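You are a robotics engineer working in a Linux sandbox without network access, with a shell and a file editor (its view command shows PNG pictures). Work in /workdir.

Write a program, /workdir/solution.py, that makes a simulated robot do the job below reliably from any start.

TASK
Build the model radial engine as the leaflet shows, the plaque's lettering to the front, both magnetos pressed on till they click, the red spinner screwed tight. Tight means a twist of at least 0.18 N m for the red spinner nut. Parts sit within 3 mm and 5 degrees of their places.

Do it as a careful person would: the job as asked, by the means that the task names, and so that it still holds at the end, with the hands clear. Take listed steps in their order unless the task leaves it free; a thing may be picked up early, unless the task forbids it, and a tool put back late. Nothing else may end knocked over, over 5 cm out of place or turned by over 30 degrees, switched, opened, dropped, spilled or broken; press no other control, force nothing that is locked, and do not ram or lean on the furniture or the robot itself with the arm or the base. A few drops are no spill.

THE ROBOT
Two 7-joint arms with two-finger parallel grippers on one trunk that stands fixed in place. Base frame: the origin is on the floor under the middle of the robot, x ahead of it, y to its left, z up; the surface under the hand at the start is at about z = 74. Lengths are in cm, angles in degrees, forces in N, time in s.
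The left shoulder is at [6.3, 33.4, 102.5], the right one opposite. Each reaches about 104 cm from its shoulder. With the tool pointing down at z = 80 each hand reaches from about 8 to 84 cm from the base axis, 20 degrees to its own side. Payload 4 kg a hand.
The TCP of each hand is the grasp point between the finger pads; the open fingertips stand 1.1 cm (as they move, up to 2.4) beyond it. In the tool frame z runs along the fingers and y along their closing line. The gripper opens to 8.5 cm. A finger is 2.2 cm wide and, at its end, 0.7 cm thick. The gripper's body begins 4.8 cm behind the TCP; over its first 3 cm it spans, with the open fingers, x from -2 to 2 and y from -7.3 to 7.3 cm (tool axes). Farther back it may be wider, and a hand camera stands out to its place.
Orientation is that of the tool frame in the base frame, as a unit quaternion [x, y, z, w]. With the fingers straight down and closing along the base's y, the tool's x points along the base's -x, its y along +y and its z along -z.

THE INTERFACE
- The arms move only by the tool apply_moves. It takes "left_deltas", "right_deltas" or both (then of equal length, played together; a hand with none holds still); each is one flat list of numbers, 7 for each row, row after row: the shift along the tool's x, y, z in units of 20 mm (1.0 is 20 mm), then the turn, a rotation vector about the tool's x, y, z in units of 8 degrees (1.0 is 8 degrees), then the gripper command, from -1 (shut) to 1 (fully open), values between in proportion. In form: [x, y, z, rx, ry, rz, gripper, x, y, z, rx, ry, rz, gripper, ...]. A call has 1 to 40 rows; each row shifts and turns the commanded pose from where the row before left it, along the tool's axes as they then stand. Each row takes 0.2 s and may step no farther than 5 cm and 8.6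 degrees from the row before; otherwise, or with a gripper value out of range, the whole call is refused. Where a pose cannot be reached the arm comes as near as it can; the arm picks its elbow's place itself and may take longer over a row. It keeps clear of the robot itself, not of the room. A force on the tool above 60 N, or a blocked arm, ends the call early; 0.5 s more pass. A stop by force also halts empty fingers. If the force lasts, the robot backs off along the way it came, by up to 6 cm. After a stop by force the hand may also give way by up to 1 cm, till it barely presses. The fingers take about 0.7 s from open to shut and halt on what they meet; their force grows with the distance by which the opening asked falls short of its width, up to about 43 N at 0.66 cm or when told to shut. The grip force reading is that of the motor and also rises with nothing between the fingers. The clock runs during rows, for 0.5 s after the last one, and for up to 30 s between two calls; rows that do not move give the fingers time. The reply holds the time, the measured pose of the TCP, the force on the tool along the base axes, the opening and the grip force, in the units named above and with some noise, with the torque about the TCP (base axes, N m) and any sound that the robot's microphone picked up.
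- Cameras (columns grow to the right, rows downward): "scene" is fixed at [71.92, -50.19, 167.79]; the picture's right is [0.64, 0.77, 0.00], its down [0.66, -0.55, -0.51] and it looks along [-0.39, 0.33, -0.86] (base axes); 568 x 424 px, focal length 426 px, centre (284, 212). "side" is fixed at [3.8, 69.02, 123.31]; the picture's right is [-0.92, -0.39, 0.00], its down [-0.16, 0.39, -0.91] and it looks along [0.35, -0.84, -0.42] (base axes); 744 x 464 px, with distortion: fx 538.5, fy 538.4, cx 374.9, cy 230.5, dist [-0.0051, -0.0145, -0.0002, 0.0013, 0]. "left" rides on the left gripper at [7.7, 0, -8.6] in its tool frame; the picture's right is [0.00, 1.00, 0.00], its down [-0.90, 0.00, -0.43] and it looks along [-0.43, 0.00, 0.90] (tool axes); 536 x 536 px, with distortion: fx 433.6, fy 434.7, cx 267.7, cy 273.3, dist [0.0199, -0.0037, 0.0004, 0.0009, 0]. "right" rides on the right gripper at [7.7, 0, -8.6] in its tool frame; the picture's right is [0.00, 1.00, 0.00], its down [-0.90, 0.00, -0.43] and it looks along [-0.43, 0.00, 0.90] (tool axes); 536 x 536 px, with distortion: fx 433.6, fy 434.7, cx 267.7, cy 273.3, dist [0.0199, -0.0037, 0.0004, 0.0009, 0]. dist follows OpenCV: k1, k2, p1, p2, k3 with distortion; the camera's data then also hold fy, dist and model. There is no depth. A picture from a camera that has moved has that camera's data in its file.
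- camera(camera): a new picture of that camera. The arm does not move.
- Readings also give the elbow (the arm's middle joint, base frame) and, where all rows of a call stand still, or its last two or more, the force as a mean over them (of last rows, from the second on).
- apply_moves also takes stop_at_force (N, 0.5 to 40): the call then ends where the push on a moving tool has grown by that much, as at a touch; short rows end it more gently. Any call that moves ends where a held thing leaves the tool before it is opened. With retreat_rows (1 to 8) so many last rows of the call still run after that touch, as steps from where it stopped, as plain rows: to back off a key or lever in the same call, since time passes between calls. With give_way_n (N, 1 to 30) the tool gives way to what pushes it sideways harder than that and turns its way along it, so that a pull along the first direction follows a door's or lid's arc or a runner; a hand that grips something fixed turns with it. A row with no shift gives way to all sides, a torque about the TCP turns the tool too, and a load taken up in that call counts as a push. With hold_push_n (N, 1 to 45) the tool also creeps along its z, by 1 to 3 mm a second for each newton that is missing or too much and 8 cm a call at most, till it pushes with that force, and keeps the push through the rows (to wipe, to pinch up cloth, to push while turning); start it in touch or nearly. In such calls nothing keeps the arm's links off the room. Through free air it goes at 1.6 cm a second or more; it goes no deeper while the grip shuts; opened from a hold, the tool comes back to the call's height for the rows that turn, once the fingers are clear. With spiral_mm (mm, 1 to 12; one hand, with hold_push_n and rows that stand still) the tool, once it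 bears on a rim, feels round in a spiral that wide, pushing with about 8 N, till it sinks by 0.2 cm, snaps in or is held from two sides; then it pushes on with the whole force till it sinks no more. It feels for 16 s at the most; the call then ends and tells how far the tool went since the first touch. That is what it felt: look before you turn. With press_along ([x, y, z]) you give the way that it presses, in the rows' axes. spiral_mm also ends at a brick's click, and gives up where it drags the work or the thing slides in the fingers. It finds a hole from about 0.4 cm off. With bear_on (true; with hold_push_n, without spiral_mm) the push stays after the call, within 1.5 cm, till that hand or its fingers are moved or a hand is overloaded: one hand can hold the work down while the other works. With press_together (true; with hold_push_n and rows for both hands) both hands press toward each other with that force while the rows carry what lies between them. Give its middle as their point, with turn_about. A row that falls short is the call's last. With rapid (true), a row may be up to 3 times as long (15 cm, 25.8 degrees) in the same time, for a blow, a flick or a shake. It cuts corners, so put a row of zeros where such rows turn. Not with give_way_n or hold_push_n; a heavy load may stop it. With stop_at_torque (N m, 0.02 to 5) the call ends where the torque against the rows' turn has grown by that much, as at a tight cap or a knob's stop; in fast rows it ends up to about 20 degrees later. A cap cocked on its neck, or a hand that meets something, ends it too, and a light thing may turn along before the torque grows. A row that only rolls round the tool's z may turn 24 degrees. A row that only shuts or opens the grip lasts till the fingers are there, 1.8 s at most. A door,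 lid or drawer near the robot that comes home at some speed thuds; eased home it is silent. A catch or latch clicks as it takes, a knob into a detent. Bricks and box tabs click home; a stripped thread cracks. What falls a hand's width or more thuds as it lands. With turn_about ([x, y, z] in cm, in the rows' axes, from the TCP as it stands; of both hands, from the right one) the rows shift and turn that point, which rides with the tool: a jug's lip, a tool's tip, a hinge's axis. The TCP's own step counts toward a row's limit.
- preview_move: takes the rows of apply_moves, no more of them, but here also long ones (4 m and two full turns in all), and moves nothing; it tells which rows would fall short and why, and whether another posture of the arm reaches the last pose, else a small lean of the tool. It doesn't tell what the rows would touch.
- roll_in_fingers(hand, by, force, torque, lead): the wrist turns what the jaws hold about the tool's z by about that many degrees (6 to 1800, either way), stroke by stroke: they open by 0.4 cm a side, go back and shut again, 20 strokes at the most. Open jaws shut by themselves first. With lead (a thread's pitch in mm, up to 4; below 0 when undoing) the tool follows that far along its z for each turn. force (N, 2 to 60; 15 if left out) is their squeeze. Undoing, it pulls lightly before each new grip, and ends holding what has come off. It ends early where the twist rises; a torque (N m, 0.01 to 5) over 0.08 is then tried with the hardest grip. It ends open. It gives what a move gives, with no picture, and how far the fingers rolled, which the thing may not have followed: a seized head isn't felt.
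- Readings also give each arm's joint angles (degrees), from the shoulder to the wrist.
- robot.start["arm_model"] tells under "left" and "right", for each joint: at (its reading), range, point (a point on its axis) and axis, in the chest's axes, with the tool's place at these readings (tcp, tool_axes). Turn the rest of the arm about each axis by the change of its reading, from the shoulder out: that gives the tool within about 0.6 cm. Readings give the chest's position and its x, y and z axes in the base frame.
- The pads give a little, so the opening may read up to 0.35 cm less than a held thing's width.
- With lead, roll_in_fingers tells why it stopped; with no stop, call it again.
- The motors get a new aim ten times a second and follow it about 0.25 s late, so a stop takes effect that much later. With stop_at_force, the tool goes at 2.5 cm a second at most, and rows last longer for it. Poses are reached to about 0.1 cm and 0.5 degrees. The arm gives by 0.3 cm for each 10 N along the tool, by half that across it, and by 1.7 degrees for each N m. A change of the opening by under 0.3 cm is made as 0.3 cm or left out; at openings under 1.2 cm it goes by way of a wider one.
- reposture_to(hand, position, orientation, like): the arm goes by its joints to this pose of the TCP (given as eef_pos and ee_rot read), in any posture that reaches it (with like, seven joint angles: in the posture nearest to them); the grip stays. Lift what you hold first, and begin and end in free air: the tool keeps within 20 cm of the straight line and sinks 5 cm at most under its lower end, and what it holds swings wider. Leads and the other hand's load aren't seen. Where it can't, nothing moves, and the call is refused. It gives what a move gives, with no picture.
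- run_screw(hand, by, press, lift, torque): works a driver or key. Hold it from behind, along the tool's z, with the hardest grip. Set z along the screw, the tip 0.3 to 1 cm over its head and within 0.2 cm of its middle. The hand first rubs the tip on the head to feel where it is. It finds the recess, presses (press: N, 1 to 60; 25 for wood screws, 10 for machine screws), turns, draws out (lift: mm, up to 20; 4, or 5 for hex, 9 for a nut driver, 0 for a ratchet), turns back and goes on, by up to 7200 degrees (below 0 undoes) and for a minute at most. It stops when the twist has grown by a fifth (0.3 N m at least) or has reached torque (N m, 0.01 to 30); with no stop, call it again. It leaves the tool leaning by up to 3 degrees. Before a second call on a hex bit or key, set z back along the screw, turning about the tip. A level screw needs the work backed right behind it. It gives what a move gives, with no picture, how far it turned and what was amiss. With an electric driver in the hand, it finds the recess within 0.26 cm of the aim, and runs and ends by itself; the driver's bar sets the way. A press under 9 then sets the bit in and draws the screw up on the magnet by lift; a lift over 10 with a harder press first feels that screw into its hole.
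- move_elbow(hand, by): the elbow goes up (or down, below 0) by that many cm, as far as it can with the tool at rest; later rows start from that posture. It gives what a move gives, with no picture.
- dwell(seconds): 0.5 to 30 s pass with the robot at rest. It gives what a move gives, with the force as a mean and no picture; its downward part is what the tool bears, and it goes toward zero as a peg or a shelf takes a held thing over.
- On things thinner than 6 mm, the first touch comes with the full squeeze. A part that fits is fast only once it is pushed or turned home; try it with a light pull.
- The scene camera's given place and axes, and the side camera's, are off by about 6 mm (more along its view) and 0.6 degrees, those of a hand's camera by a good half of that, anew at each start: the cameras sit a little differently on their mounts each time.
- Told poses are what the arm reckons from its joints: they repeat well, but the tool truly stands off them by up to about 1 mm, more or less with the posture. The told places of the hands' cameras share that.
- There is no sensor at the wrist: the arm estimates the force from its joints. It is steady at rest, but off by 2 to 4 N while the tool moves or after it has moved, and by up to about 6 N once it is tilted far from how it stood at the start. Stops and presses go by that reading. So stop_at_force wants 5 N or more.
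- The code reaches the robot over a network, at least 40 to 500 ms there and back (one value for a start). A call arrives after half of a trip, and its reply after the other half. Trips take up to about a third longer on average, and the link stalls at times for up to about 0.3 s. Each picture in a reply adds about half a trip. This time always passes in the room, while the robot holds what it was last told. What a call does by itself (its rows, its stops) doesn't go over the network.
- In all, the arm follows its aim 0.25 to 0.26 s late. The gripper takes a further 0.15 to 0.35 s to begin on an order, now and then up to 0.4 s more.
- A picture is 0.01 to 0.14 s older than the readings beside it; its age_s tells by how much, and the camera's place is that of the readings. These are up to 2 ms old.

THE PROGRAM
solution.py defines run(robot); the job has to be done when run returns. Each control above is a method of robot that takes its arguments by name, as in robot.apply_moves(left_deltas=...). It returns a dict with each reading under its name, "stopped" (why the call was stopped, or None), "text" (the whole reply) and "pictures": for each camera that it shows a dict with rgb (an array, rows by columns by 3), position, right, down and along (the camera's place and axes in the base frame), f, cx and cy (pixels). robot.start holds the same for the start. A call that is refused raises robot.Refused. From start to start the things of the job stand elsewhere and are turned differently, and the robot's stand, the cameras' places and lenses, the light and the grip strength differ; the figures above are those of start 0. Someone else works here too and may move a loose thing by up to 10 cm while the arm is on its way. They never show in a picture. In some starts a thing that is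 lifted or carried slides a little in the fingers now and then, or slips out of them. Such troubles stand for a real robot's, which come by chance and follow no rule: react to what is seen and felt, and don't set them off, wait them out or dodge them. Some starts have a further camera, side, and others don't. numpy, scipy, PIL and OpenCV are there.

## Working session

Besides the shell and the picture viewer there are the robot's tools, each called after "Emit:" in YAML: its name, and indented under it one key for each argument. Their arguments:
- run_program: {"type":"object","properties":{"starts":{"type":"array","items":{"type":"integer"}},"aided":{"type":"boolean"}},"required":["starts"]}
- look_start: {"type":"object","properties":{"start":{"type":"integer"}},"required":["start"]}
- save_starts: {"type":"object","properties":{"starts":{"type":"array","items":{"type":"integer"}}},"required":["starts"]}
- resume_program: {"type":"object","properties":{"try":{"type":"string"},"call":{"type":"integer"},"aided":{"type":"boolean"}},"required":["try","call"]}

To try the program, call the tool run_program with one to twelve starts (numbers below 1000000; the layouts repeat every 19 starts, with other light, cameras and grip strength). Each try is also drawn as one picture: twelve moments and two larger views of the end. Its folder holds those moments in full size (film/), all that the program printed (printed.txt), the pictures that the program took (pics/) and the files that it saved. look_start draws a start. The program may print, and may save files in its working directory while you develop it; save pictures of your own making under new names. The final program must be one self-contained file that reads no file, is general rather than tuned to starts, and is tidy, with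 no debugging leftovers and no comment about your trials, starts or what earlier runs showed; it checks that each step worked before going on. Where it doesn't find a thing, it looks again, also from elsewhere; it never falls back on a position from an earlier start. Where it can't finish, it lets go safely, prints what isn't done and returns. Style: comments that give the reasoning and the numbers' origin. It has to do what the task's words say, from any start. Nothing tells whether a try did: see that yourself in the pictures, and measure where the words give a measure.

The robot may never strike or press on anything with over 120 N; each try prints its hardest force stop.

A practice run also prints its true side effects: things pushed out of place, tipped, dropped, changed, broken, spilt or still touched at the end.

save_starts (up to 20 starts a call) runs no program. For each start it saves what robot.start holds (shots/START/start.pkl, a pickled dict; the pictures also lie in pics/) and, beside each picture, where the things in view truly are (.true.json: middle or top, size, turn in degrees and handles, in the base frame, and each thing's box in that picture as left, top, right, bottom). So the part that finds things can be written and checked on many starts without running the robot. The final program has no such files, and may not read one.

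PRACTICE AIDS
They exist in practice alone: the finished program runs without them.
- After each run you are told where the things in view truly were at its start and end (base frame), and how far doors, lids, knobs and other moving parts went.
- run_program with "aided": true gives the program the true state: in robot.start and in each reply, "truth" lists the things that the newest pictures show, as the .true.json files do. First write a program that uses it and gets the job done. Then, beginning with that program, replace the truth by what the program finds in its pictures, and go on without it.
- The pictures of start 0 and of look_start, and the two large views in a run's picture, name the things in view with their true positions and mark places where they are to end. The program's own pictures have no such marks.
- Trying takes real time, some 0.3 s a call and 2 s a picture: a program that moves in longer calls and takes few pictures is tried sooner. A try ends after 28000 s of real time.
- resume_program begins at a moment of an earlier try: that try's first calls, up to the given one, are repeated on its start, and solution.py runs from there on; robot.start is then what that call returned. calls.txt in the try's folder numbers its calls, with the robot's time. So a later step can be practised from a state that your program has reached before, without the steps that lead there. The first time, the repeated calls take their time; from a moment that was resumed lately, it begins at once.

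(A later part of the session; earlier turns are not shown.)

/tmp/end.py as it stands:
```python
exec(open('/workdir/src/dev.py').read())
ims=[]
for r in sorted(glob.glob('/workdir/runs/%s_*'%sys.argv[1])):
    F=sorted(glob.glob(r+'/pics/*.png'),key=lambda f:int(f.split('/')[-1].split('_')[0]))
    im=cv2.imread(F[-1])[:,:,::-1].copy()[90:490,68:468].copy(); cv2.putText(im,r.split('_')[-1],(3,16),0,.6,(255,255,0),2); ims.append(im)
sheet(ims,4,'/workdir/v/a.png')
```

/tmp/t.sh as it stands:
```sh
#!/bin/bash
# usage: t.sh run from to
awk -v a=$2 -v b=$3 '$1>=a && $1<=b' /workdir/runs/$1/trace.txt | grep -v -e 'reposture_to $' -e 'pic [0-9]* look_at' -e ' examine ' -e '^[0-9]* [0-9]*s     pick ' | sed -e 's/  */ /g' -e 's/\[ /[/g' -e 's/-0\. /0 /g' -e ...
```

Emit:
run_program:
  starts: [57,58,59,61,62,63]

```text
start 57: the program ran to its end; ended at 1927 s after 682 calls; force stops 0; side effects: none; picture: runs/022_start57/film.png
truly, at the start (base frame, cm): engine stand middle [37.4, -11.4, 83.9], turned 109.0 degrees; engine cylinder middle [29.0, 15.3, 76.3], turned -19.0 degrees; engine cylinder middle [25.9, 8.6, 76.2], turned -30.0 degrees; engine cylinder middle [26.8, 2.5, 76.2], turned -4.0 degrees; engine cylinder middle [38.0, 21.7, 76.3], turned 2.0 degrees; engine cylinder middle [44.3, 10.3, 76.3], turned -81.0 degrees; engine cylinder middle [40.8, 28.8, 75.3], turned 4.0 degrees; engine cylinder middle [38.8, 11.5, 76.3], turned 64.0 degrees; brass plaque middle [47.5, 9.0, 76.2], turned -88.0 degrees; cam gear middle [45.0, -36.8, 75.6], turned 178.0 degrees; front cover middle [44.5, -28.8, 76.3], turned -94.0 degrees; nose case middle [43.4, -45.0, 76.0], turned -94.0 degrees; thrust collar middle [37.2, -39.1, 75.4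], turned -121.0 degrees; wooden propeller middle [52.0, -36.8, 75.6], turned -94.0 degrees; hub plate middle [34.7, -45.1, 75.3], turned -174.0 degrees; magneto middle [36.2, -26.6, 76.0], turned 73.0 degrees
truly, at the end (base frame, cm): engine stand middle [37.4, -11.4, 83.9], turned 109.0 degrees; engine cylinder middle [38.2, -17.3, 83.3], turned -59.0 degrees; engine cylinder middle [34.5, -6.1, 83.3], turned 96.0 degrees; engine cylinder middle [33.0, -17.8, 83.3], turned -110.0 degrees; engine cylinder middle [30.0, -8.9, 83.3], turned 147.0 degrees; engine cylinder middle [41.1, -12.9, 83.3], turned -7.0 degrees; engine cylinder middle [29.4, -14.1, 83.3], turned -161.0 degrees; engine cylinder middle [39.4, -7.9, 83.3], turned 44.0 degrees; brass plaque middle [44.6, -9.0, 77.3], turned 109.0 degrees; cam gear middle [35.1, -12.2, 85.3], turned -154.0 degrees; front cover middle [35.1, -12.2, 86.0], turned -71.0 degrees; nose case middle [35.1, -12.1, 88.5], turned 18.0 degrees; thrust collar middle [35.1, -12.1, 90.1], turned -82.0 degrees; wooden propeller middle [35.1, -12.1, 91.3], turned 109.0 degrees; hub plate middle [35.1, -12.2, 92.4], turned -108.0 degrees; magneto middle [34.3, -9.7, 87.6], turned -128.0 degrees
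0 injected releases ['plaque', 'cam gear', 'magneto', 'hub plate']
93 plaque: INJECTED release over its seat
238 cylinder: it does not go in
398 cam gear: INJECTED release over its seat
453 magneto: INJECTED release over its seat
463 magneto: it is not down on its seat
612 hub plate: INJECTED release over its seat
681 The engine is built.

start 58: the program ran to its end; ended at 1998 s after 662 calls; force stops 0; side effects: none; picture: runs/022_start58/film.png
truly, at the start (base frame, cm): engine stand middle [41.1, -1.3, 83.9], turned 130.0 degrees; engine cylinder middle [33.7, 24.7, 76.3], turned -73.0 degrees; engine cylinder middle [26.6, 24.2, 76.2], turned -8.0 degrees; engine cylinder middle [25.6, 18.8, 76.2], turned 19.0 degrees; engine cylinder middle [33.5, 40.6, 75.3], turned -33.0 degrees; engine cylinder middle [40.6, 26.8, 76.3], turned 17.0 degrees; engine cylinder middle [25.6, 37.9, 76.1], turned -102.0 degrees; engine cylinder middle [34.3, 32.4, 76.3], turned -176.0 degrees; brass plaque middle [47.6, 19.5, 76.2], turned -90.0 degrees; cam gear middle [45.4, -30.8, 75.6], turned 90.0 degrees; front cover middle [43.8, -20.3, 76.3], turned -88.0 degrees; nose case middle [44.4, -36.6, 76.0], turned -88.0 degrees; thrust collar middle [31.6, -18.0, 75.4], turned 115.0 degrees; wooden propeller middle [52.1, -27.6, 75.6], turned -88.0 degrees; hub plate middle [27.4, -27.6, 75.3], turned 81.0 degrees; magneto middle [36.1, -19.6, 76.0], turned -88.0 degrees
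truly, at the end (base frame, cm): engine stand middle [41.1, -1.4, 83.9], turned 130.0 degrees; engine cylinder middle [39.4, -9.0, 83.3], turned -88.0 degrees; engine cylinder middle [41.7, 2.6, 83.3], turned 66.0 degrees; engine cylinder middle [33.3, -1.7, 83.3], turned 169.0 degrees; engine cylinder middle [44.1, -6.6, 83.3], turned -37.0 degrees; engine cylinder middle [34.6, -6.8, 83.3], turned -140.0 degrees; engine cylinder middle [36.5, 2.5, 83.3], turned 117.0 degrees; engine cylinder middle [45.1, -1.4, 83.3], turned 14.0 degrees; brass plaque middle [46.9, 3.5, 77.3], turned 130.0 degrees; cam gear middle [39.3, -2.9, 85.3], turned -68.0 degrees; front cover middle [39.3, -2.9, 86.0], turned -50.0 degrees; nose case middle [39.3, -2.9, 88.5], turned 32.0 degrees; thrust collar middle [39.3, -2.9, 90.1], turned 145.0 degrees; wooden propeller middle [39.3, -2.9, 91.3], turned -50.0 degrees; hub plate middle [39.3, -2.9, 92.4], turned -179.0 degrees; magneto middle [40.9, -4.9, 87.6], turned -170.0 degrees
0 injected releases ['cylinder', 'front cover', 'thrust collar', 'spinner']
128 cylinder: INJECTED release over its seat
161 cylinder: it binds in its slot
256 cylinder: it is no longer where it was
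417 front cover: INJECTED release over its seat
519 thrust collar: INJECTED release over its seat
601 spinner: INJECTED release over its seat
610 spinner: it is not down on its seat
661 The engine is built.

start 59: the program ran to its end; ended at 2218 s after 802 calls; force stops 0; side effects: none; picture: runs/022_start59/film.png
truly, at the start (base frame, cm): engine stand middle [35.9, 9.1, 83.9], turned 101.0 degrees; engine cylinder middle [24.4, 47.1, 75.9], turned 174.0 degrees; engine cylinder middle [25.1, 27.3, 76.3], turned -74.0 degrees; engine cylinder middle [26.1, 40.0, 76.3], turned 131.0 degrees; engine cylinder middle [39.1, 39.7, 76.3], turned 157.0 degrees; engine cylinder middle [37.6, 45.6, 76.3], turned 0.0 degrees; engine cylinder middle [38.0, 25.5, 76.3], turned -46.0 degrees; engine cylinder middle [47.0, 39.0, 76.3], turned -122.0 degrees; brass plaque middle [47.2, 28.6, 76.2], turned -92.0 degrees; cam gear middle [43.7, -18.9, 75.6], turned -88.0 degrees; front cover middle [44.8, -7.3, 76.3], turned 37.0 degrees; nose case middle [44.0, -26.2, 76.0], turned -88.0 degrees; thrust collar middle [36.7, -12.5, 75.4], turned 100.0 degrees; wooden propeller middle [55.8, -20.0, 75.4], turned 89.0 degrees; hub plate middle [36.2, -22.8, 75.3], turned 41.0 degrees; magneto middle [35.7, -9.2, 76.0], turned -88.0 degrees
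truly, at the end (base frame, cm): engine stand middle [35.9, 9.1, 83.9], turned 101.0 degrees; engine cylinder middle [36.0, 3.1, 83.3], turned -66.0 degrees; engine cylinder middle [38.4, 12.2, 83.3], turned 37.0 degrees; engine cylinder middle [28.9, 12.5, 83.3], turned 140.0 degrees; engine cylinder middle [39.4, 7.1, 83.3], turned -15.0 degrees; engine cylinder middle [33.7, 14.6, 83.3], turned 88.0 degrees; engine cylinder middle [27.6, 7.4, 83.3], turned -169.0 degrees; engine cylinder middle [30.8, 3.2, 83.3], turned -118.0 degrees; brass plaque middle [43.4, 10.5, 77.3], turned 101.0 degrees; cam gear middle [33.6, 8.6, 85.3], turned -52.0 degrees; front cover middle [33.5, 8.6, 86.0], turned -79.0 degrees; nose case middle [33.6, 8.6, 88.5], turned -18.0 degrees; thrust collar middle [33.5, 8.6, 90.1], turned 141.0 degrees; wooden propeller middle [33.5, 8.6, 91.3], turned -79.0 degrees; hub plate middle [33.5, 8.6, 92.4], turned 92.0 degrees; magneto middle [33.0, 11.1, 87.6], turned -82.0 degrees
0 injected releases ['cylinder', 'front cover', 'thrust collar', 'spinner']
225 cylinder: INJECTED release over its seat
352 cylinder: it slipped out of the fingers
506 front cover: INJECTED release over its seat
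628 thrust collar: INJECTED release over its seat
737 spinner: INJECTED release over its seat
746 spinner: it is not down on its seat
801 The engine is built.

start 61: the program ran to its end; ended at 1768 s after 578 calls; force stops 0; side effects: none; picture: runs/022_start61/film.png
truly, at the start (base frame, cm): engine stand middle [49.1, -11.3, 83.9], turned 106.0 degrees; engine cylinder middle [38.3, 11.1, 75.4], turned 92.0 degrees; engine cylinder middle [44.2, 3.1, 76.3], turned -22.0 degrees; engine cylinder middle [46.6, 21.4, 76.3], turned 140.0 degrees; engine cylinder middle [53.5, 23.4, 76.3], turned 98.0 degrees; engine cylinder middle [56.2, 9.5, 76.3], turned -125.0 degrees; engine cylinder middle [62.9, 18.3, 76.3], turned 177.0 degrees; engine cylinder middle [49.8, 11.0, 76.3], turned 96.0 degrees; brass plaque middle [62.6, 9.5, 76.2], turned -90.0 degrees; cam gear middle [55.7, -39.5, 75.6], turned 85.0 degrees; front cover middle [58.3, -29.5, 76.3], turned -90.0 degrees; nose case middle [59.3, -46.6, 76.0], turned 88.0 degrees; thrust collar middle [50.9, -39.5, 75.4], turned -93.0 degrees; wooden propeller middle [70.2, -47.4, 75.5], turned 121.0 degrees; hub plate middle [44.1, -27.1, 75.3], turned 105.0 degrees; magneto middle [50.6, -28.5, 76.0], turned -90.0 degrees
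truly, at the end (base frame, cm): engine stand middle [49.1, -11.3, 83.9], turned 106.0 degrees; engine cylinder middle [49.8, -17.3, 83.3], turned -61.0 degrees; engine cylinder middle [41.0, -13.7, 83.3], turned -164.0 degrees; engine cylinder middle [41.9, -8.5, 83.3], turned 145.0 degrees; engine cylinder middle [51.3, -7.9, 83.3], turned 42.0 degrees; engine cylinder middle [44.5, -17.6, 83.3], turned -112.0 degrees; engine cylinder middle [52.8, -13.0, 83.3], turned -10.0 degrees; engine cylinder middle [46.5, -5.9, 83.3], turned 93.0 degrees; brass plaque middle [56.5, -9.2, 77.3], turned 106.0 degrees; cam gear middle [46.8, -12.0, 85.3], turned 109.0 degrees; front cover middle [46.8, -12.0, 86.0], turned -74.0 degrees; nose case middle [46.9, -12.0, 88.5], turned -163.0 degrees; thrust collar middle [46.9, -12.0, 90.1], turned -49.0 degrees; wooden propeller middle [46.8, -12.0, 91.3], turned -75.0 degrees; hub plate middle [46.8, -12.0, 92.4], turned -120.0 degrees; magneto middle [47.5, -14.4, 87.6], turned -163.0 degrees
0 injected releases ['plaque', 'cam gear', 'magneto', 'hub plate']
94 plaque: INJECTED release over its seat
316 cam gear: INJECTED release over its seat
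369 magneto: INJECTED release over its seat
378 magneto: it is not down on its seat
510 hub plate: no way to grip it
535 hub plate: INJECTED release over its seat
577 The engine is built.

start 62: the program ran to its end; ended at 2090 s after 659 calls; force stops 0; side effects: none; picture: runs/022_start62/film.png
truly, at the start (base frame, cm): engine stand middle [47.3, 8.6, 83.9], turned -103.0 degrees; engine cylinder middle [44.3, 48.2, 75.8], turned 110.0 degrees; engine cylinder middle [30.6, 30.2, 75.4], turned -59.0 degrees; engine cylinder middle [38.9, 26.3, 76.3], turned 169.0 degrees; engine cylinder middle [50.8, 46.6, 76.3], turned 44.0 degrees; engine cylinder middle [48.4, 37.6, 76.3], turned -174.0 degrees; engine cylinder middle [32.8, 43.7, 75.8], turned 44.0 degrees; engine cylinder middle [50.0, 26.4, 76.3], turned 138.0 degrees; brass plaque middle [57.1, 29.5, 76.2], turned -91.0 degrees; cam gear middle [50.3, -19.6, 75.6], turned 175.0 degrees; front cover middle [54.1, -12.1, 76.3], turned -92.0 degrees; nose case middle [54.6, -25.6, 76.0], turned -141.0 degrees; thrust collar middle [39.9, -5.3, 75.0], turned 73.0 degrees; wooden propeller middle [64.9, -22.5, 75.6], turned 101.0 degrees; hub plate middle [36.0, -11.1, 75.3], turned 130.0 degrees; magneto middle [46.4, -10.8, 76.0], turned -92.0 degrees
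truly, at the end (base frame, cm): engine stand middle [47.3, 8.6, 83.9], turned -103.0 degrees; engine cylinder middle [43.8, 6.7, 83.3], turned -167.0 degrees; engine cylinder middle [55.6, 6.6, 83.3], turned -13.0 degrees; engine cylinder middle [45.0, 11.8, 83.3], turned 141.0 degrees; engine cylinder middle [49.7, 14.1, 83.3], turned 90.0 degrees; engine cylinder middle [47.0, 2.6, 83.3], turned -116.0 degrees; engine cylinder middle [52.3, 2.6, 83.3], turned -65.0 degrees; engine cylinder middle [54.4, 11.8, 83.3], turned 38.0 degrees; brass plaque middle [39.9, 10.3, 77.3], turned -103.0 degrees; cam gear middle [49.7, 8.0, 85.3], turned 146.0 degrees; front cover middle [49.7, 8.1, 86.0], turned -104.0 degrees; nose case middle [49.7, 8.1, 88.5], turned -92.0 degrees; thrust collar middle [49.7, 8.0, 90.1], turned -118.0 degrees; wooden propeller middle [49.7, 8.1, 91.3], turned -103.0 degrees; hub plate middle [49.7, 8.0, 92.4], turned -148.0 degrees; magneto middle [50.3, 10.5, 87.6], turned -113.0 degrees
0 injected releases ['plaque', 'cam gear', 'magneto', 'hub plate']
95 plaque: INJECTED release over its seat
398 cam gear: INJECTED release over its seat
453 magneto: INJECTED release over its seat
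462 magneto: it is not down on its seat
616 hub plate: INJECTED release over its seat
657 The engine is built.

start 63: the program ran to its end; ended at 2383 s after 809 calls; force stops 0; side effects: none; picture: runs/022_start63/film.png
truly, at the start (base frame, cm): engine stand middle [46.8, -5.0, 83.9], turned 84.0 degrees; engine cylinder middle [32.2, 24.2, 76.3], turned 18.0 degrees; engine cylinder middle [35.3, 33.0, 75.9], turned 65.0 degrees; engine cylinder middle [29.0, 8.5, 76.1], turned 39.0 degrees; engine cylinder middle [42.9, 33.6, 75.9], turned -132.0 degrees; engine cylinder middle [45.0, 19.0, 76.3], turned 81.0 degrees; engine cylinder middle [45.5, 6.3, 76.3], turned -1.0 degrees; engine cylinder middle [45.5, 26.8, 76.3], turned 1.0 degrees; brass plaque middle [52.6, 14.5, 76.2], turned -90.0 degrees; cam gear middle [44.8, -33.0, 75.6], turned -62.0 degrees; front cover middle [52.3, -22.3, 76.3], turned -104.0 degrees; nose case middle [48.3, -40.8, 76.0], turned -90.0 degrees; thrust collar middle [29.2, -43.5, 75.0], turned -55.0 degrees; wooden propeller middle [58.2, -43.8, 75.6], turned 112.0 degrees; hub plate middle [30.3, -19.9, 75.3], turned 44.0 degrees; magneto middle [40.6, -23.5, 76.0], turned -90.0 degrees
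truly, at the end (base frame, cm): engine stand middle [46.8, -5.0, 83.9], turned 84.0 degrees; engine cylinder middle [38.4, -4.1, 83.3], turned 174.0 degrees; engine cylinder middle [41.1, 0.3, 83.3], turned 123.0 degrees; engine cylinder middle [49.5, -7.9, 83.3], turned -31.0 degrees; engine cylinder middle [40.2, -9.0, 83.3], turned -134.0 degrees; engine cylinder middle [50.1, -2.7, 83.3], turned 20.0 degrees; engine cylinder middle [46.3, 1.0, 83.3], turned 71.0 degrees; engine cylinder middle [45.1, -10.7, 83.3], turned -83.0 degrees; brass plaque middle [54.3, -5.7, 77.3], turned 84.0 degrees; cam gear middle [44.4, -4.7, 85.3], turned 129.0 degrees; front cover middle [44.4, -4.8, 86.0], turned 84.0 degrees; nose case middle [44.4, -4.8, 88.5], turned -6.0 degrees; thrust collar middle [44.4, -4.7, 90.1], turned 92.0 degrees; wooden propeller middle [44.4, -4.7, 91.3], turned -96.0 degrees; hub plate middle [44.4, -4.8, 92.4], turned 53.0 degrees; magneto middle [44.1, -7.3, 87.6], turned 157.0 degrees
0 injected releases ['nose case', 'propeller', 'cylinder']
150 cylinder: INJECTED release over its seat
159 cylinder: it has fallen off
196 cylinder: it binds in its slot
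289 cylinder: it binds in its slot
362 cylinder: it slipped out of the fingers
486 cylinder: it is no longer where it was
686 nose case: INJECTED release over its seat
743 propeller: INJECTED release over its seat
808 The engine is built.
```

```bash
cd /workdir; export OMP_NUM_THREADS=1; python3 /tmp/end.py 022; /tmp/t.sh 022_start57 165 262 140 | grep -v 'pic ' | head -120
```

```text
166 identify 0.54/702 [-0.01 0.01 0 ] tilt 0 h -0.04
166 plan cylinder [38.85 11.41 76.24] tilt 0 left c2.0 w2.3 lean 12>11 held [2.05 0 2.05] seat [2.81 1.35]
171 feel pick False left [-0.08 -0.01 -0.08] F [-1.6 2.4 -0.8] gap 3.04
175 best 0.48/260 [-0.03 0 0.2 -0.02 0.05 0.13]
175 best 0.34/255 [0.3 0 -1.18 0 29.8 0.05]
175 slid [-0.05 -0.01 -0.05] [0. 0 -0.]
175 fitted 0.66/558 [-0.07 -0.16 -0.02 0 0 -0.02]
178 best 0.48/262 [-0.07 0.01 0.4 -0.01 0.01 0.1 ]
178 best 0.33/256 [0.27 0.01 -1.01 -0.02 29.6 0.07]
178 slid [0 0 0.03] [0. 0 -0.]
178 fitted 0.60/972 [0 0.03 -0.01 0 0 0.04]
179 feel lower False left [-0.03 -0.05 0.05] F [-2. -0.4 -1. ] gap 2.29
180 feel lower False left [0.04 0.01 -0.01] F [-3.4 -2.2 1.1] gap 2.29
181 best 0.51/262 [-0.08 0.01 0.39 0.02 -0.09 0.1 ]
181 best 0.33/257 [0.23 0.01 -1.01 -0.01 28.15 0.09]
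181 slid [0 0 -0.] [0. 0 -0.]
182 feel came_to_rest False left [0.03 0.03 -0.09] F [-2. 1.2 -1.3] gap 2.29
183 < stopped in row 9 (left hand): force
183 feel came_to_rest True left [-0.01 0.05 0.75] F [-1.6 0.3 0 ] gap 2.29
186 check_seated 0.54/326 [0 0.01 0 -0.12 0.59 -0.03]
186 STEP cylinder real 636 wait 369
186 plan cylinder [38.09 21.64 76.2 ] tilt 0 left c2.4 w2.3 lean 11>12 held [2.05 0 2.05] seat [-1.95 2.44]
191 identify 0.55/690 [-0.03 0.01 -0.02] tilt 1 h -0.11
191 plan cylinder [38.08 21.64 76.24] tilt 0 left c2.4 w2.3 lean 12>12 held [2.05 0 2.05] seat [-1.95 2.44]
196 feel pick False left [-0.05 -0.02 -0.05] F [-2.1 -0.3 0.6] gap 3.07
200 best 0.43/262 [0.01 0.01 0.22 0.02 0.06 0.4 ]
200 best 0.30/260 [0.27 0 -1.03 0.01 29.55 0.02]
200 slid [-0.02 -0.01 -0.02] [0 0 0.]
200 fitted 0.70/470 [0.05 -0.03 -0.02 0 0 0.05]
203 best 0.40/273 [-0.05 0 0.42 0.03 0.04 -0.13]
203 best 0.31/259 [0.28 0.01 -1.01 0.02 29.72 0.09]
203 slid [-0.01 0.01 0.08] [0 0 0.]
203 fitted 0.66/903 [0 0 0.02 0 0 0.02]
204 feel lower False left [-0.01 -0.02 0 ] F [-3.4 1.7 -1.8] gap 2.29
205 < stopped in row 15 (left hand): force
205 feel lower True left [0.02 -0.01 0.32] F [-2.7 -0.6 2.1] gap 2.29
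207 best 0.43/265 [0.01 0.01 0.22 -0.01 0.05 0.23]
207 best 0.30/262 [0.28 0.02 -1.01 -0.03 30. 0.25]
207 slid [-0.02 0 -0.02] [0 0 0.]
207 fitted 0.58/897 [-0.02 0.03 -0.02 0 0 0.02]
208 feel lower False left [-0.01 0.02 -0.09] F [-0.8 0.8 0.7] gap 2.29
209 < stopped in row 16 (left hand): force
209 feel lower True left [-0.01 0 0.3 ] F [-3. 3.4 0.4] gap 2.29
211 best 0.43/265 [0.03 0 0.23 0.02 0 0.11]
211 best 0.29/262 [0.3 0.01 -0.98 -0.01 29.93 0.2 ]
211 slid [-0.01 -0.01 -0.01] [0 0 0.]
211 fitted 0.63/896 [0.02 -0.01 0.01 0 0 0.04]
212 feel lower False left [0.04 0 -0.06] F [-1.1 0.7 0.4] gap 2.29
213 < stopped in row 15 (left hand): force
213 feel lower True left [0 -0.03 0.56] F [0.3 0.9 2.4] gap 2.29
215 best 0.44/265 [0.04 0.01 0.24 0.02 -0.02 0.22]
215 best 0.30/260 [0.3 0.02 -0.97 0.01 29.79 0.14]
215 slid [0 0 -0.01] [0 0 0.]
215 fitted 0.62/894 [0 0 0 0 0 -0.03]
216 feel lower False left [0.01 -0.03 -0.02] F [-1.4 2.3 0.5] gap 2.29
217 < stopped in row 12 (left hand): force
217 feel lower True left [-0.02 -0.02 0.81] F [-1.7 0.8 -0.6] gap 2.29
220 best 0.42/264 [0.05 0.01 0.24 0 0.03 0.3 ]
220 best 0.29/261 [0.31 0.01 -0.97 0.04 29.74 -0.03]
220 slid [0.01 0 0 ] [0 0 0.]
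220 fitted 0.71/468 [0 0 -0.01 0 0 -0.07]
223 best 0.43/265 [0.04 0.01 0.24 -0.01 -0.01 0.2 ]
223 best 0.30/260 [0.3 0.02 -0.97 0.02 29.77 0.15]
223 slid [0 0 -0.01] [0 0 0.]
223 fitted 0.66/892 [0 0 0.02 0 0 0.04]
224 feel lower False left [-0.08 -0.01 0.02] F [-1.1 -0.4 0 ] gap 2.29
225 < stopped in row 16 (left hand): force
225 feel lower True left [0.13 -0.09 0.56] F [-0.6 -2.8 1.8] gap 2.29
227 best 0.42/265 [0.04 0 0.24 0.02 0 0.12]
227 best 0.30/260 [0.3 0.02 -0.97 -0.02 29.83 0.16]
227 slid [0. 0 -0.] [0 0 0.]
227 fitted 0.64/889 [0 0.01 -0.01 0 0 0.01]
228 feel lower False left [0.02 0.02 0.03] F [-0.7 -0.2 0.2] gap 2.29
229 < stopped in row 11 (left hand): force
229 feel lower True left [0.04 -0.04 0.83] F [-2.2 1.5 1.6] gap 2.29
231 best 0.41/263 [0.04 0 0.24 0 -0.01 0.03]
231 best 0.29/259 [0.3 0.02 -0.97 -0.02 29.74 0.22]
231 slid [0 0 -0.] [0 0 0.]
231 fitted 0.63/894 [0.01 0 0. 0 0 0 ]
232 feel lower False left [0. 0.02 -0.02] F [-0.5 0.6 0 ] gap 2.29
233 < stopped in row 10 (left hand): force
233 feel lower True left [0.03 -0.05 0.82] F [-1. 2.6 0.7] gap 2.29
235 best 0.41/263 [0.05 0 0.24 0.04 -0.01 0.07]
235 best 0.28/278 [0.24 0.01 -0.57 0.04 23.72 -0.08]
235 slid [0.01 0 -0.01] [0 0 0.]
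235 fitted 0.66/901 [-0.01 0 0 0 0 -0.01]
236 feel lower False left [-0.01 0.01 -0.05] F [-1.1 1.6 0.4] gap 2.29
237 < stopped in row 11 (left hand): force
237 feel lower True left [-0.05 -0.08 0.69] F [-1.6 -1.8 1.3] gap 2.29
238 PRINT cylinder: it does not go in
239 feel recover False left [0.09 -0.01 0.1 ] F [-1.4 2.1 -2.2] gap 2.29
243 best 0.50/270 [-0.05 0.01 0.39 0.01 -0.06 0.1 ]
243 best 0.36/259 [0.31 0.01 -0.99 0.05 29.17 0.07]
243 slid [0 0.01 0.03] [0 0 0.]
244 feel set_down False left [0.01 -0.01 0.03] F [-1.6 -1. 0.4] gap 2.29
248 fitted 0.66/532 [-0.02 0.04 -0.01 0 0 -0.02]
248 STEP cylinder real 779 wait 500
248 plan cylinder [33.76 11.5 76.19] tilt 0 left c2.1 w2.3 lean 11>12 held [2.05 0 2.05] seat [-1.95 2.44]
253 identify 0.53/702 [-0.07 -0.08 0.07] tilt 0 h -0.02
253 plan cylinder [33.71 11.42 76.26] tilt 0 left c2.1 w2.3 lean 12>12 held [2.05 0 2.05] seat [-1.95 2.44]
258 feel pick False left [0 0.08 -0.07] F [-0.9 0.4 0.1] gap 3.04
```

View /workdir/v/a.png

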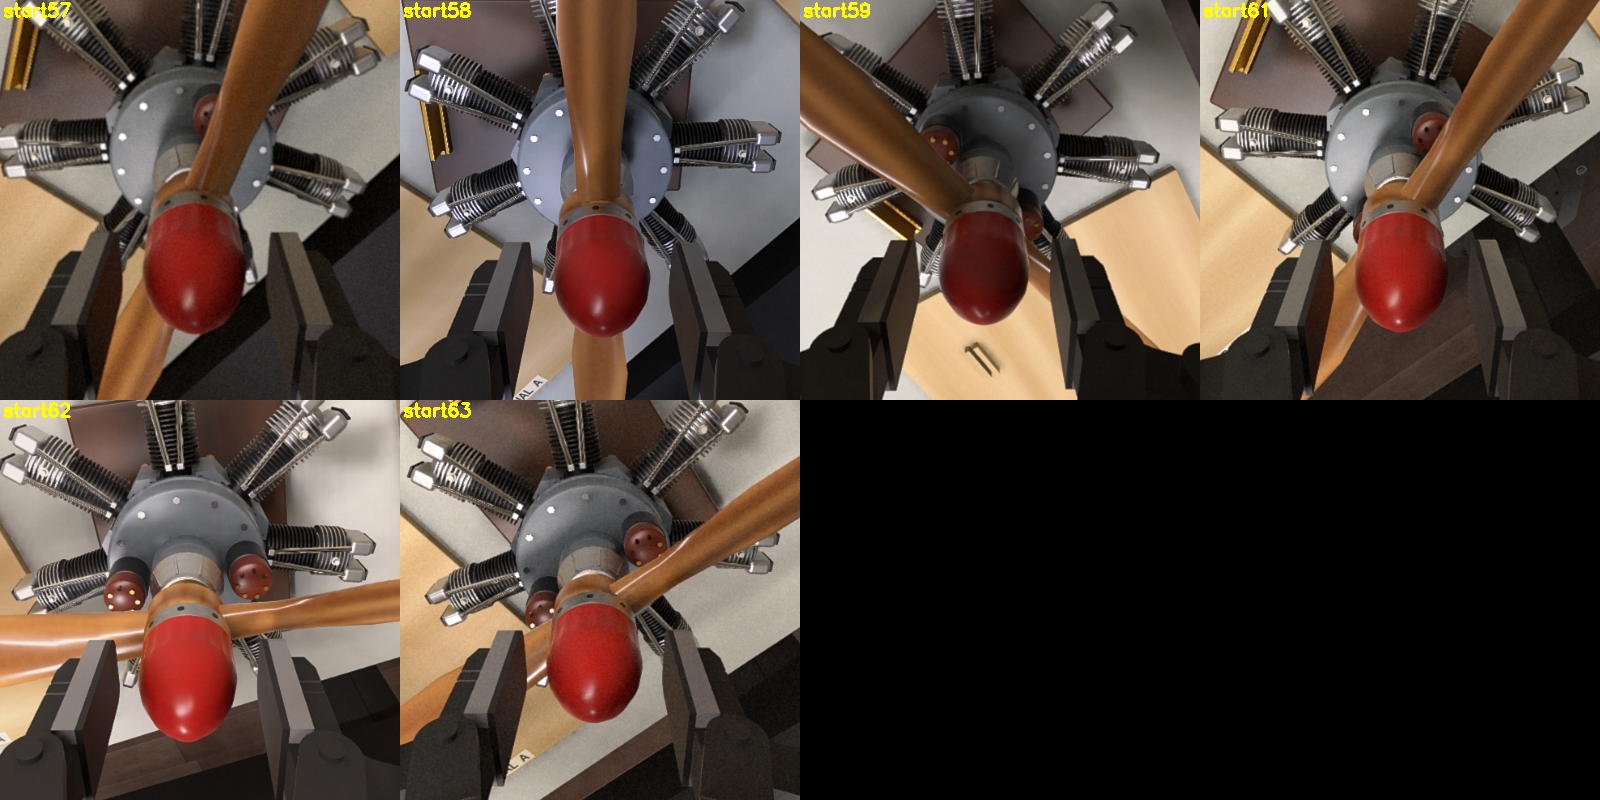

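```bash
cd /workdir; f() { /tmp/t.sh $1 $2 $3 130 | grep -v -e 'pic ' -e ' fitted' -e 'stopped in' -e STEP; echo; }; f 022_start57 258 280; f 022_start58 143 162;  f 022_start63 143 197; f 022_start63 272 290
```

```text
258 feel pick False left [0 0.08 -0.07] F [-0.9 0.4 0.1] gap 3.04
263 best 0.39/273 [-0.11 0 0.38 -0.01 0.11 -0.03]
263 best 0.31/258 [0.31 0 -1.21 0.02 29.94 -0.14]
263 slid [-0.01 0 -0.01] [0. 0 0.]
266 best 0.43/271 [-0.01 0.01 0.21 0.04 -0.02 0.22]
266 best 0.31/259 [0.26 0 -1.1 0.04 29.88 -0.08]
266 slid [-0.04 0 -0.04] [0. 0 0.]
267 feel lower False left [0.04 0.03 0.05] F [-1.7 0.5 0.6] gap 2.29
268 feel lower False left [0.04 0.06 -0.11] F [-0.3 0.8 1.3] gap 2.29
269 best 0.40/268 [-0.1 0.01 0.39 0.01 0.01 0.08]
269 best 0.29/255 [0.22 0.01 -1.05 0 27.73 0.02]
269 slid [-0.01 0.01 -0.01] [0. 0 0.]
270 feel came_to_rest False left [-0.01 -0.01 -0.01] F [-0.3 -0.2 0.7] gap 2.29
271 feel came_to_rest True left [0 0.02 0.77] F [0.1 1.5 1.4] gap 2.29
274 check_seated 0.50/325 [0. -0.01 0 -0.02 0.38 0.04]
274 plan cylinder [44.36 10.2 76.24] tilt 0 right c3.0 w2.3 lean 11>11 held [2.05 0 2.85] seat [2.81 -1.35]
280 identify 0.45/650 [-0.1 0.09 0.03] tilt 0 h 0.00
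280 plan cylinder [44.26 10.3 76.27] tilt 0 right c2.5 w2.3 lean 11>11 held [2.05 0 2.48] seat [2.81 -1.35]

143 identify 0.49/689 [0. -0.03 0.02] tilt 0 h -0.04
143 plan cylinder [34.26 32.35 76.22] tilt 0 left c2.5 w2.3 lean 0>0 held [2.1 0 1.61] seat [2.81 -1.35]
148 feel pick False left [-0.02 -0.04 -0.13] F [0.3 -1.5 0.5] gap 3.08
153 best 0.39/251 [-0.01 -0.02 0.59 0.03 0.03 -0.74]
153 best 0.35/229 [0.06 0 -1.1 0.08 32.44 -0.39]
153 slid [0.01 0.02 0.16] [0. 0 -0.]
156 slid [0. 0 0.] [0. 0 -0.]
157 feel lower False left [0.03 -0.07 -0.02] F [-2.6 -1.7 -1. ] gap 2.29
158 feel lower False left [0.01 -0.04 -0.05] F [-1.6 0.5 0.2] gap 2.29
159 slid [0. 0 0.] [0. 0 -0.]
160 feel came_to_rest True left [-0.03 -0.02 0.56] F [-0.3 -1.5 -1.3] gap 2.29
161 feel came_to_rest True left [-0.03 -0.02 1.75] F [-0.5 -1.7 -0.5] gap 2.29
161 PRINT cylinder: it binds in its slot
162 feel recover False left [-0.12 0.05 -0.13] F [-1.5 -2. 0.6] gap 2.29

144 best 0.38/275 [-0.1 -0.01 0.37 0.05 0.01 -0.3 ]
144 best 0.30/283 [0.24 -0.01 -0.64 0.1 20.7 -0.34]
144 slid [-0.02 0.01 -0.01] [0 0 0.]
147 best 0.43/273 [-0.11 -0.01 0.38 0.01 0.06 -0.22]
147 best 0.28/265 [0.28 0 -1.09 0 29.6 -0.09]
147 slid [-0.02 0 -0.02] [0 0 0.]
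148 feel lower False left [0.01 -0.04 0.01] F [-1.6 -1.5 1.4] gap 2.27
149 feel lower True left [0.02 0.01 0.6 ] F [-2.5 -0.1 2.2] gap 2.27
150 PRINT cylinder: INJECTED release over its seat
151 < heard: thud
152 feel recover False left [0.01 0.02 -0.04] F [-1.5 0.5 0.2] gap 3.87
159 check_seated 0.06/1001 [-0.01 -0.02 0 0.03 0.02 0.08]
159 check_seated 0.08/1036 [-0.07 -0.08 0.74 4.49 1.02 0.85]
159 PRINT cylinder: it has fallen off
161 feel recover False left [-0.05 0.01 -0.01] F [-1.1 -0.8 -1.1] gap 8.51
172 found cylinder 0.40 0.10 0.00 0.00 0.00
172 plan cylinder [44.91 18.98 76.16] tilt 0 left c1.5 w2.3 lean 12>11 held [2.05 0 2.05] seat [0.69 3.04]
178 identify 0.45/676 [0.05 0.09 0.09] tilt 0 h -0.02
178 plan cylinder [44.95 19.07 76.25] tilt 0 left c1.5 w2.3 lean 11>11 held [2.05 0 2.05] seat [0.69 3.04]
184 feel pick False left [0.04 -0.07 -0.09] F [-0.1 1. 0.3] gap 3.07
188 best 0.35/265 [-0.06 0 0.18 -0.04 0.02 0.3 ]
188 best 0.29/279 [0.23 -0.01 -0.59 -0.06 22.73 0.16]
188 slid [-0.08 -0.01 -0.07] [0 0 -0.]
191 best 0.40/269 [-0.05 0 0.41 0 -0.02 0.09]
191 best 0.26/256 [0.23 0 -0.98 -0.01 30.07 0.11]
191 slid [-0.01 -0.01 0.05] [0 0 -0.]
192 feel lower False left [0.02 -0.06 0.06] F [-0.9 -0.5 -1.1] gap 2.27
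193 feel lower False left [0.05 0.06 -0.04] F [-1. -0.1 0 ] gap 2.27
194 best 0.42/247 [-0.07 0 0.4 0.01 0 0.02]
194 best 0.31/235 [0.23 0 -0.99 -0.01 29.73 0.12]
194 slid [0 0 0.02] [0 0 -0.]
195 feel came_to_rest True left [0.06 0.05 0.32] F [-0.8 -0.6 -0.7] gap 2.27
196 feel came_to_rest True left [0.07 0.05 1.5 ] F [-1.9 -0.6 1.3] gap 2.27
196 PRINT cylinder: it binds in its slot
197 feel recover False left [-0.02 0.15 0.04] F [-1.3 -0.8 -0.3] gap 2.27

276 feel pick False left [-0.01 0.08 -0.03] F [-0.4 -0.3 1.2] gap 3.07
281 best 0.40/279 [-0.11 -0.01 0.6 -0.02 -0.06 -0.19]
281 best 0.35/265 [0.32 -0.01 -0.97 0.01 28.15 -0.17]
281 slid [-0.03 0 0.21] [0. 0 0.]
284 best 0.40/275 [-0.09 0 0.39 0.01 0.02 -0.04]
284 best 0.32/265 [0.34 -0.01 -1. -0.03 29.27 -0.06]
284 slid [0 0 -0.] [0. 0 0.]
285 feel lower False left [0 0.07 -0.11] F [-0.3 -1.8 -0.3] gap 2.27
286 feel lower False left [-0.05 0 0.03] F [-0.2 -0.8 0.5] gap 2.27
287 best 0.37/270 [-0.11 0 0.15 -0.02 0.05 0.02]
287 best 0.33/265 [0.32 -0.01 -1.02 -0.04 27.95 -0.06]
287 slid [-0.11 0 -0.1 ] [0. 0 0.]
288 feel came_to_rest True left [0.03 0 0.51] F [-1.4 -1.7 -0.7] gap 2.27
289 feel came_to_rest True left [0.04 0 1.69] F [-1.9 -1.1 0.8] gap 2.27
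289 PRINT cylinder: it binds in its slot
290 feel recover False left [0.06 -0.01 0.08] F [-2.1 -0.4 0.1] gap 2.27
```

```bash
cd /workdir; f() { /tmp/t.sh $1 $2 $3 150 | grep -v -e 'pic ' -e ' fitted' -e 'stopped in' -e STEP; echo; }; awk '$1>=503 && $1<=524' runs/022_start61/trace.txt | grep -v -e 'pic ' -e reposture | cut -c1-160; for r in runs/022_*; do grep -h -e 'END' -e 'roll_in' -e twist $r/trace.txt | cut -c1-170 | tail -4; done; grep -h -A12 'over its seat' runs/022_*/trace.txt | grep -e 'over its' -e ' check_seated [0-9]' | cut -c1-110 | head -70
```

```text
505 1409s     check_seated 0.84/126 [-0.01  0.03 -0.    0.03 -0.13 -1.09]
505 1409s STEP hub plate real 1677 wait 1324
505 1409s  plan hub plate [ 44.1  -27.14  75.25] tilt 3 right c1.4 w2.8 lean -3>0 held [0.   0.   2.58]  seat [0. 0.]
510 1420s     identify 0.50/148 [ 0.17 -0.16 -0.41] tilt 1 h -0.50
510 1420s     examine 0.65/149 [-0.   -0.06 -0.09  0.   -0.    0.21]
510 1420s NO PLAN ['hub plate [ 44.3  -27.33  74.74] tilt 0']
510 1420s PRINT hub plate: no way to grip it
512 1433s     feel recover False left [ 0.01  0.03 -0.04] F [ 0.5  1.4 -2.3] gap 8.52
514 1435s     fitted 0.59/397 [-0.02  0.   -0.01 -0.    0.   -0.07]
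514 1435s STEP hub plate real 1712 wait 1350
514 1435s NO PLAN ['hub plate [ 44.3  -27.33  74.74] tilt 0']
519 1453s     identify 0.65/191 [-0.19  0.23  0.5 ] tilt 4 h -0.17
519 1453s     examine 0.62/191 [ 0.   -0.06 -0.    0.    0.   -4.44]
519 1453s  plan hub plate [ 44.13 -27.13  75.24] tilt 0 right c1.2 w2.8 lean 0>0 held [0.   0.   2.45]  seat [0. 0.]
524 1472s     pick 0.51/147 [ 0.01  0.06 -0.   -0.74  0.41  0.  ]
524 1472s     pick 0.53/473 [ 0.01  0.06  0.   -0.01  0.01 -0.  ]
677 1872s     twist 0.1
679 1920s   < roll_in_fingers fingers rolled: 482.0 | strokes: 5 | stopped: the twist at the wrist rose to the torque asked for
680 1920s     twist 0.1
682 1927s END real 2538 wait 2176 {'apply_moves': 1442, 'camera': 249, 'reposture_to': 47, 'roll_in_fingers': 435} 181 rss 584
657 1939s     twist 0.6
659 1990s   < roll_in_fingers fingers rolled: 505.0 | strokes: 5 | stopped: the twist at the wrist rose to the torque asked for
660 1990s     twist 0.4
662 1998s END real 2617 wait 2242 {'apply_moves': 1464, 'reposture_to': 74, 'camera': 260, 'roll_in_fingers': 443} 178 rss 583
797 2164s     twist 0.4
799 2213s   < roll_in_fingers fingers rolled: 500.0 | strokes: 5 | stopped: the twist at the wrist rose to the torque asked for
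800 2213s     twist -0.0
802 2218s END real 2991 wait 2565 {'apply_moves': 1686, 'reposture_to': 89, 'camera': 280, 'roll_in_fingers': 508} 199 rss 582
573 1711s     twist -1.2
575 1760s   < roll_in_fingers fingers rolled: 490.0 | strokes: 5 | stopped: the twist at the wrist rose to the torque asked for
576 1760s     twist -1.4
578 1768s END real 2370 wait 1993 {'apply_moves': 1253, 'reposture_to': 39, 'camera': 234, 'roll_in_fingers': 464} 158 rss 573
653 2030s     twist -0.1
655 2078s   < roll_in_fingers fingers rolled: 466.0 | strokes: 5 | stopped: the twist at the wrist rose to the torque asked for
656 2078s     twist 0.3
659 2090s END real 2701 wait 2305 {'apply_moves': 1526, 'reposture_to': 71, 'camera': 266, 'roll_in_fingers': 441} 172 rss 579
804 2327s     twist -0.5
806 2376s   < roll_in_fingers fingers rolled: 480.0 | strokes: 5 | stopped: the twist at the wrist rose to the torque asked for
807 2376s     twist -0.6
809 2383s END real 3224 wait 2728 {'apply_moves': 1831, 'reposture_to': 80, 'camera': 294, 'roll_in_fingers': 522} 213 rss 548
93 248s PRINT plaque: INJECTED release over its seat
103 275s     check_seated 0.59/313 [ 0.03 -0.01 -0.08 -0.06  0.05  0.06]
103 275s     check_seated 0.60/320 [ 0.   -0.05 -0.1  -0.71  0.5   0.29]
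398 1062s PRINT cam gear: INJECTED release over its seat
407 1079s     check_seated 0.32/264 [ 0.    0.02 -0.   -0.05  0.01 -0.  ]
407 1079s     check_seated 0.33/262 [-0.01 -0.03  0.02 -2.04  0.21 -9.67]
453 1208s PRINT magneto: INJECTED release over its seat
463 1229s     check_seated 0.37/266 [ 0.   -0.03  0.07 -0.03  0.03  0.  ]
463 1229s     check_seated 0.47/267 [ 0.01 -0.05  0.17 -1.62  0.14  4.49]
612 1597s PRINT hub plate: INJECTED release over its seat
621 1613s     check_seated 0.45/273 [-0.    0.02 -0.02  0.   -0.11  0.  ]
621 1613s     check_seated 0.45/272 [ 0.01  0.04 -0.01  3.56 -1.48 -3.39]
128 354s PRINT cylinder: INJECTED release over its seat
137 376s     check_seated 0.43/912 [-0.01  0.03  0.02 -0.07  0.26 -0.07]
137 376s     check_seated 0.44/912 [-0.03  0.03  0.08 -0.21  1.41 -0.13]
417 1222s PRINT front cover: INJECTED release over its seat
519 1494s PRINT thrust collar: INJECTED release over its seat
528 1512s     check_seated 0.45/184 [ 0.01  0.02  0.04 -0.07 -0.02  0.  ]
528 1512s     check_seated 0.54/183 [  0.01   0.02   0.04   4.07  -0.33 -13.09]
601 1700s PRINT spinner: INJECTED release over its seat
610 1716s     check_seated 0.31/216 [-0.01 -0.01  0.05  0.02 -0.   -0.  ]
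610 1716s     check_seated 0.45/220 [ 0.03 -0.01  0.63  2.89 -1.48  0.01]
225 520s PRINT cylinder: INJECTED release over its seat
235 543s     check_seated 0.45/861 [-0.01 -0.03 -0.02 -0.05  0.31 -0.05]
235 543s     check_seated 0.46/862 [-0.03 -0.03  0.02 -0.26  1.55 -0.01]
506 1364s PRINT front cover: INJECTED release over its seat
628 1669s PRINT thrust collar: INJECTED release over its seat
737 1921s PRINT spinner: INJECTED release over its seat
746 1937s     check_seated 0.30/215 [-0.01 -0.03  0.01  0.01  0.02  0.  ]
746 1937s     check_seated 0.42/218 [-0.05 -0.01  0.61  3.43  1.46 -0.78]
94 255s PRINT plaque: INJECTED release over its seat
104 282s     check_seated 0.50/312 [-0.01 -0.03 -0.06 -0.02 -0.14 -0.09]
104 282s     check_seated 0.51/311 [ 0.03 -0.05 -0.07 -0.38 -0.83 -0.22]
316 902s PRINT cam gear: INJECTED release over its seat
325 921s     check_seated 0.34/263 [-0.03  0.01  0.03  0.05 -0.06 -0.  ]
325 921s     check_seated 0.37/263 [-0.02  0.04  0.03  2.   -0.47 -6.1 ]
369 1054s PRINT magneto: INJECTED release over its seat
378 1074s     check_seated 0.46/267 [-0.   -0.01  0.12 -0.05  0.03 -0.  ]
378 1074s     check_seated 0.51/266 [ -0.01  -0.01   0.19  -0.25   0.57 -18.47]
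535 1496s PRINT hub plate: INJECTED release over its seat
545 1516s     check_seated 0.45/273 [ 0.   -0.01 -0.03 -0.06 -0.07  0.  ]
545 1516s     check_seated 0.49/273 [ 0.02  0.01 -0.01  3.46 -2.4   0.65]
95 260s PRINT plaque: INJECTED release over its seat
105 289s     check_seated 0.61/304 [-0.02  0.01 -0.08  0.01  0.08  0.2 ]
105 289s     check_seated 0.55/305 [-0.06 -0.03 -0.12 -0.9   1.21  0.1 ]
398 1213s PRINT cam gear: INJECTED release over its seat
407 1233s     check_seated 0.34/260 [-0.01 -0.01  0.01 -0.02 -0.01 -0.  ]
407 1233s     check_seated 0.34/265 [-0.02 -0.02  0.02 -0.5  -0.09  9.9 ]
453 1373s PRINT magneto: INJECTED release over its seat
462 1394s     check_seated 0.38/226 [-0.01 -0.05  0.11  0.03 -0.08  0.  ]
462 1394s     check_seated 0.49/229 [-0.03 -0.06  0.22  0.22  0.75  3.94]
616 1822s PRINT hub plate: INJECTED release over its seat
625 1839s     check_seated 0.45/273 [ 0.02 -0.04 -0.03 -0.02  0.04  0.  ]
625 1839s     check_seated 0.50/272 [ 0.01 -0.05 -0.03  0.29  2.96 15.49]
150 365s PRINT cylinder: INJECTED release over its seat
159 384s     check_seated 0.06/1001 [-0.01 -0.02  0.    0.03  0.02  0.08]
159 384s     check_seated 0.08/1036 [-0.07 -0.08  0.74  4.49  1.02  0.85]
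686 1918s PRINT nose case: INJECTED release over its seat
695 1934s     check_seated 0.53/238 [ 0.04  0.01 -0.03  0.05  0.06  0.  ]
695 1934s     check_seated 0.53/239 [ 0.03  0.01 -0.05  0.46  0.39 11.81]
743 2063s PRINT propeller: INJECTED release over its seat
```

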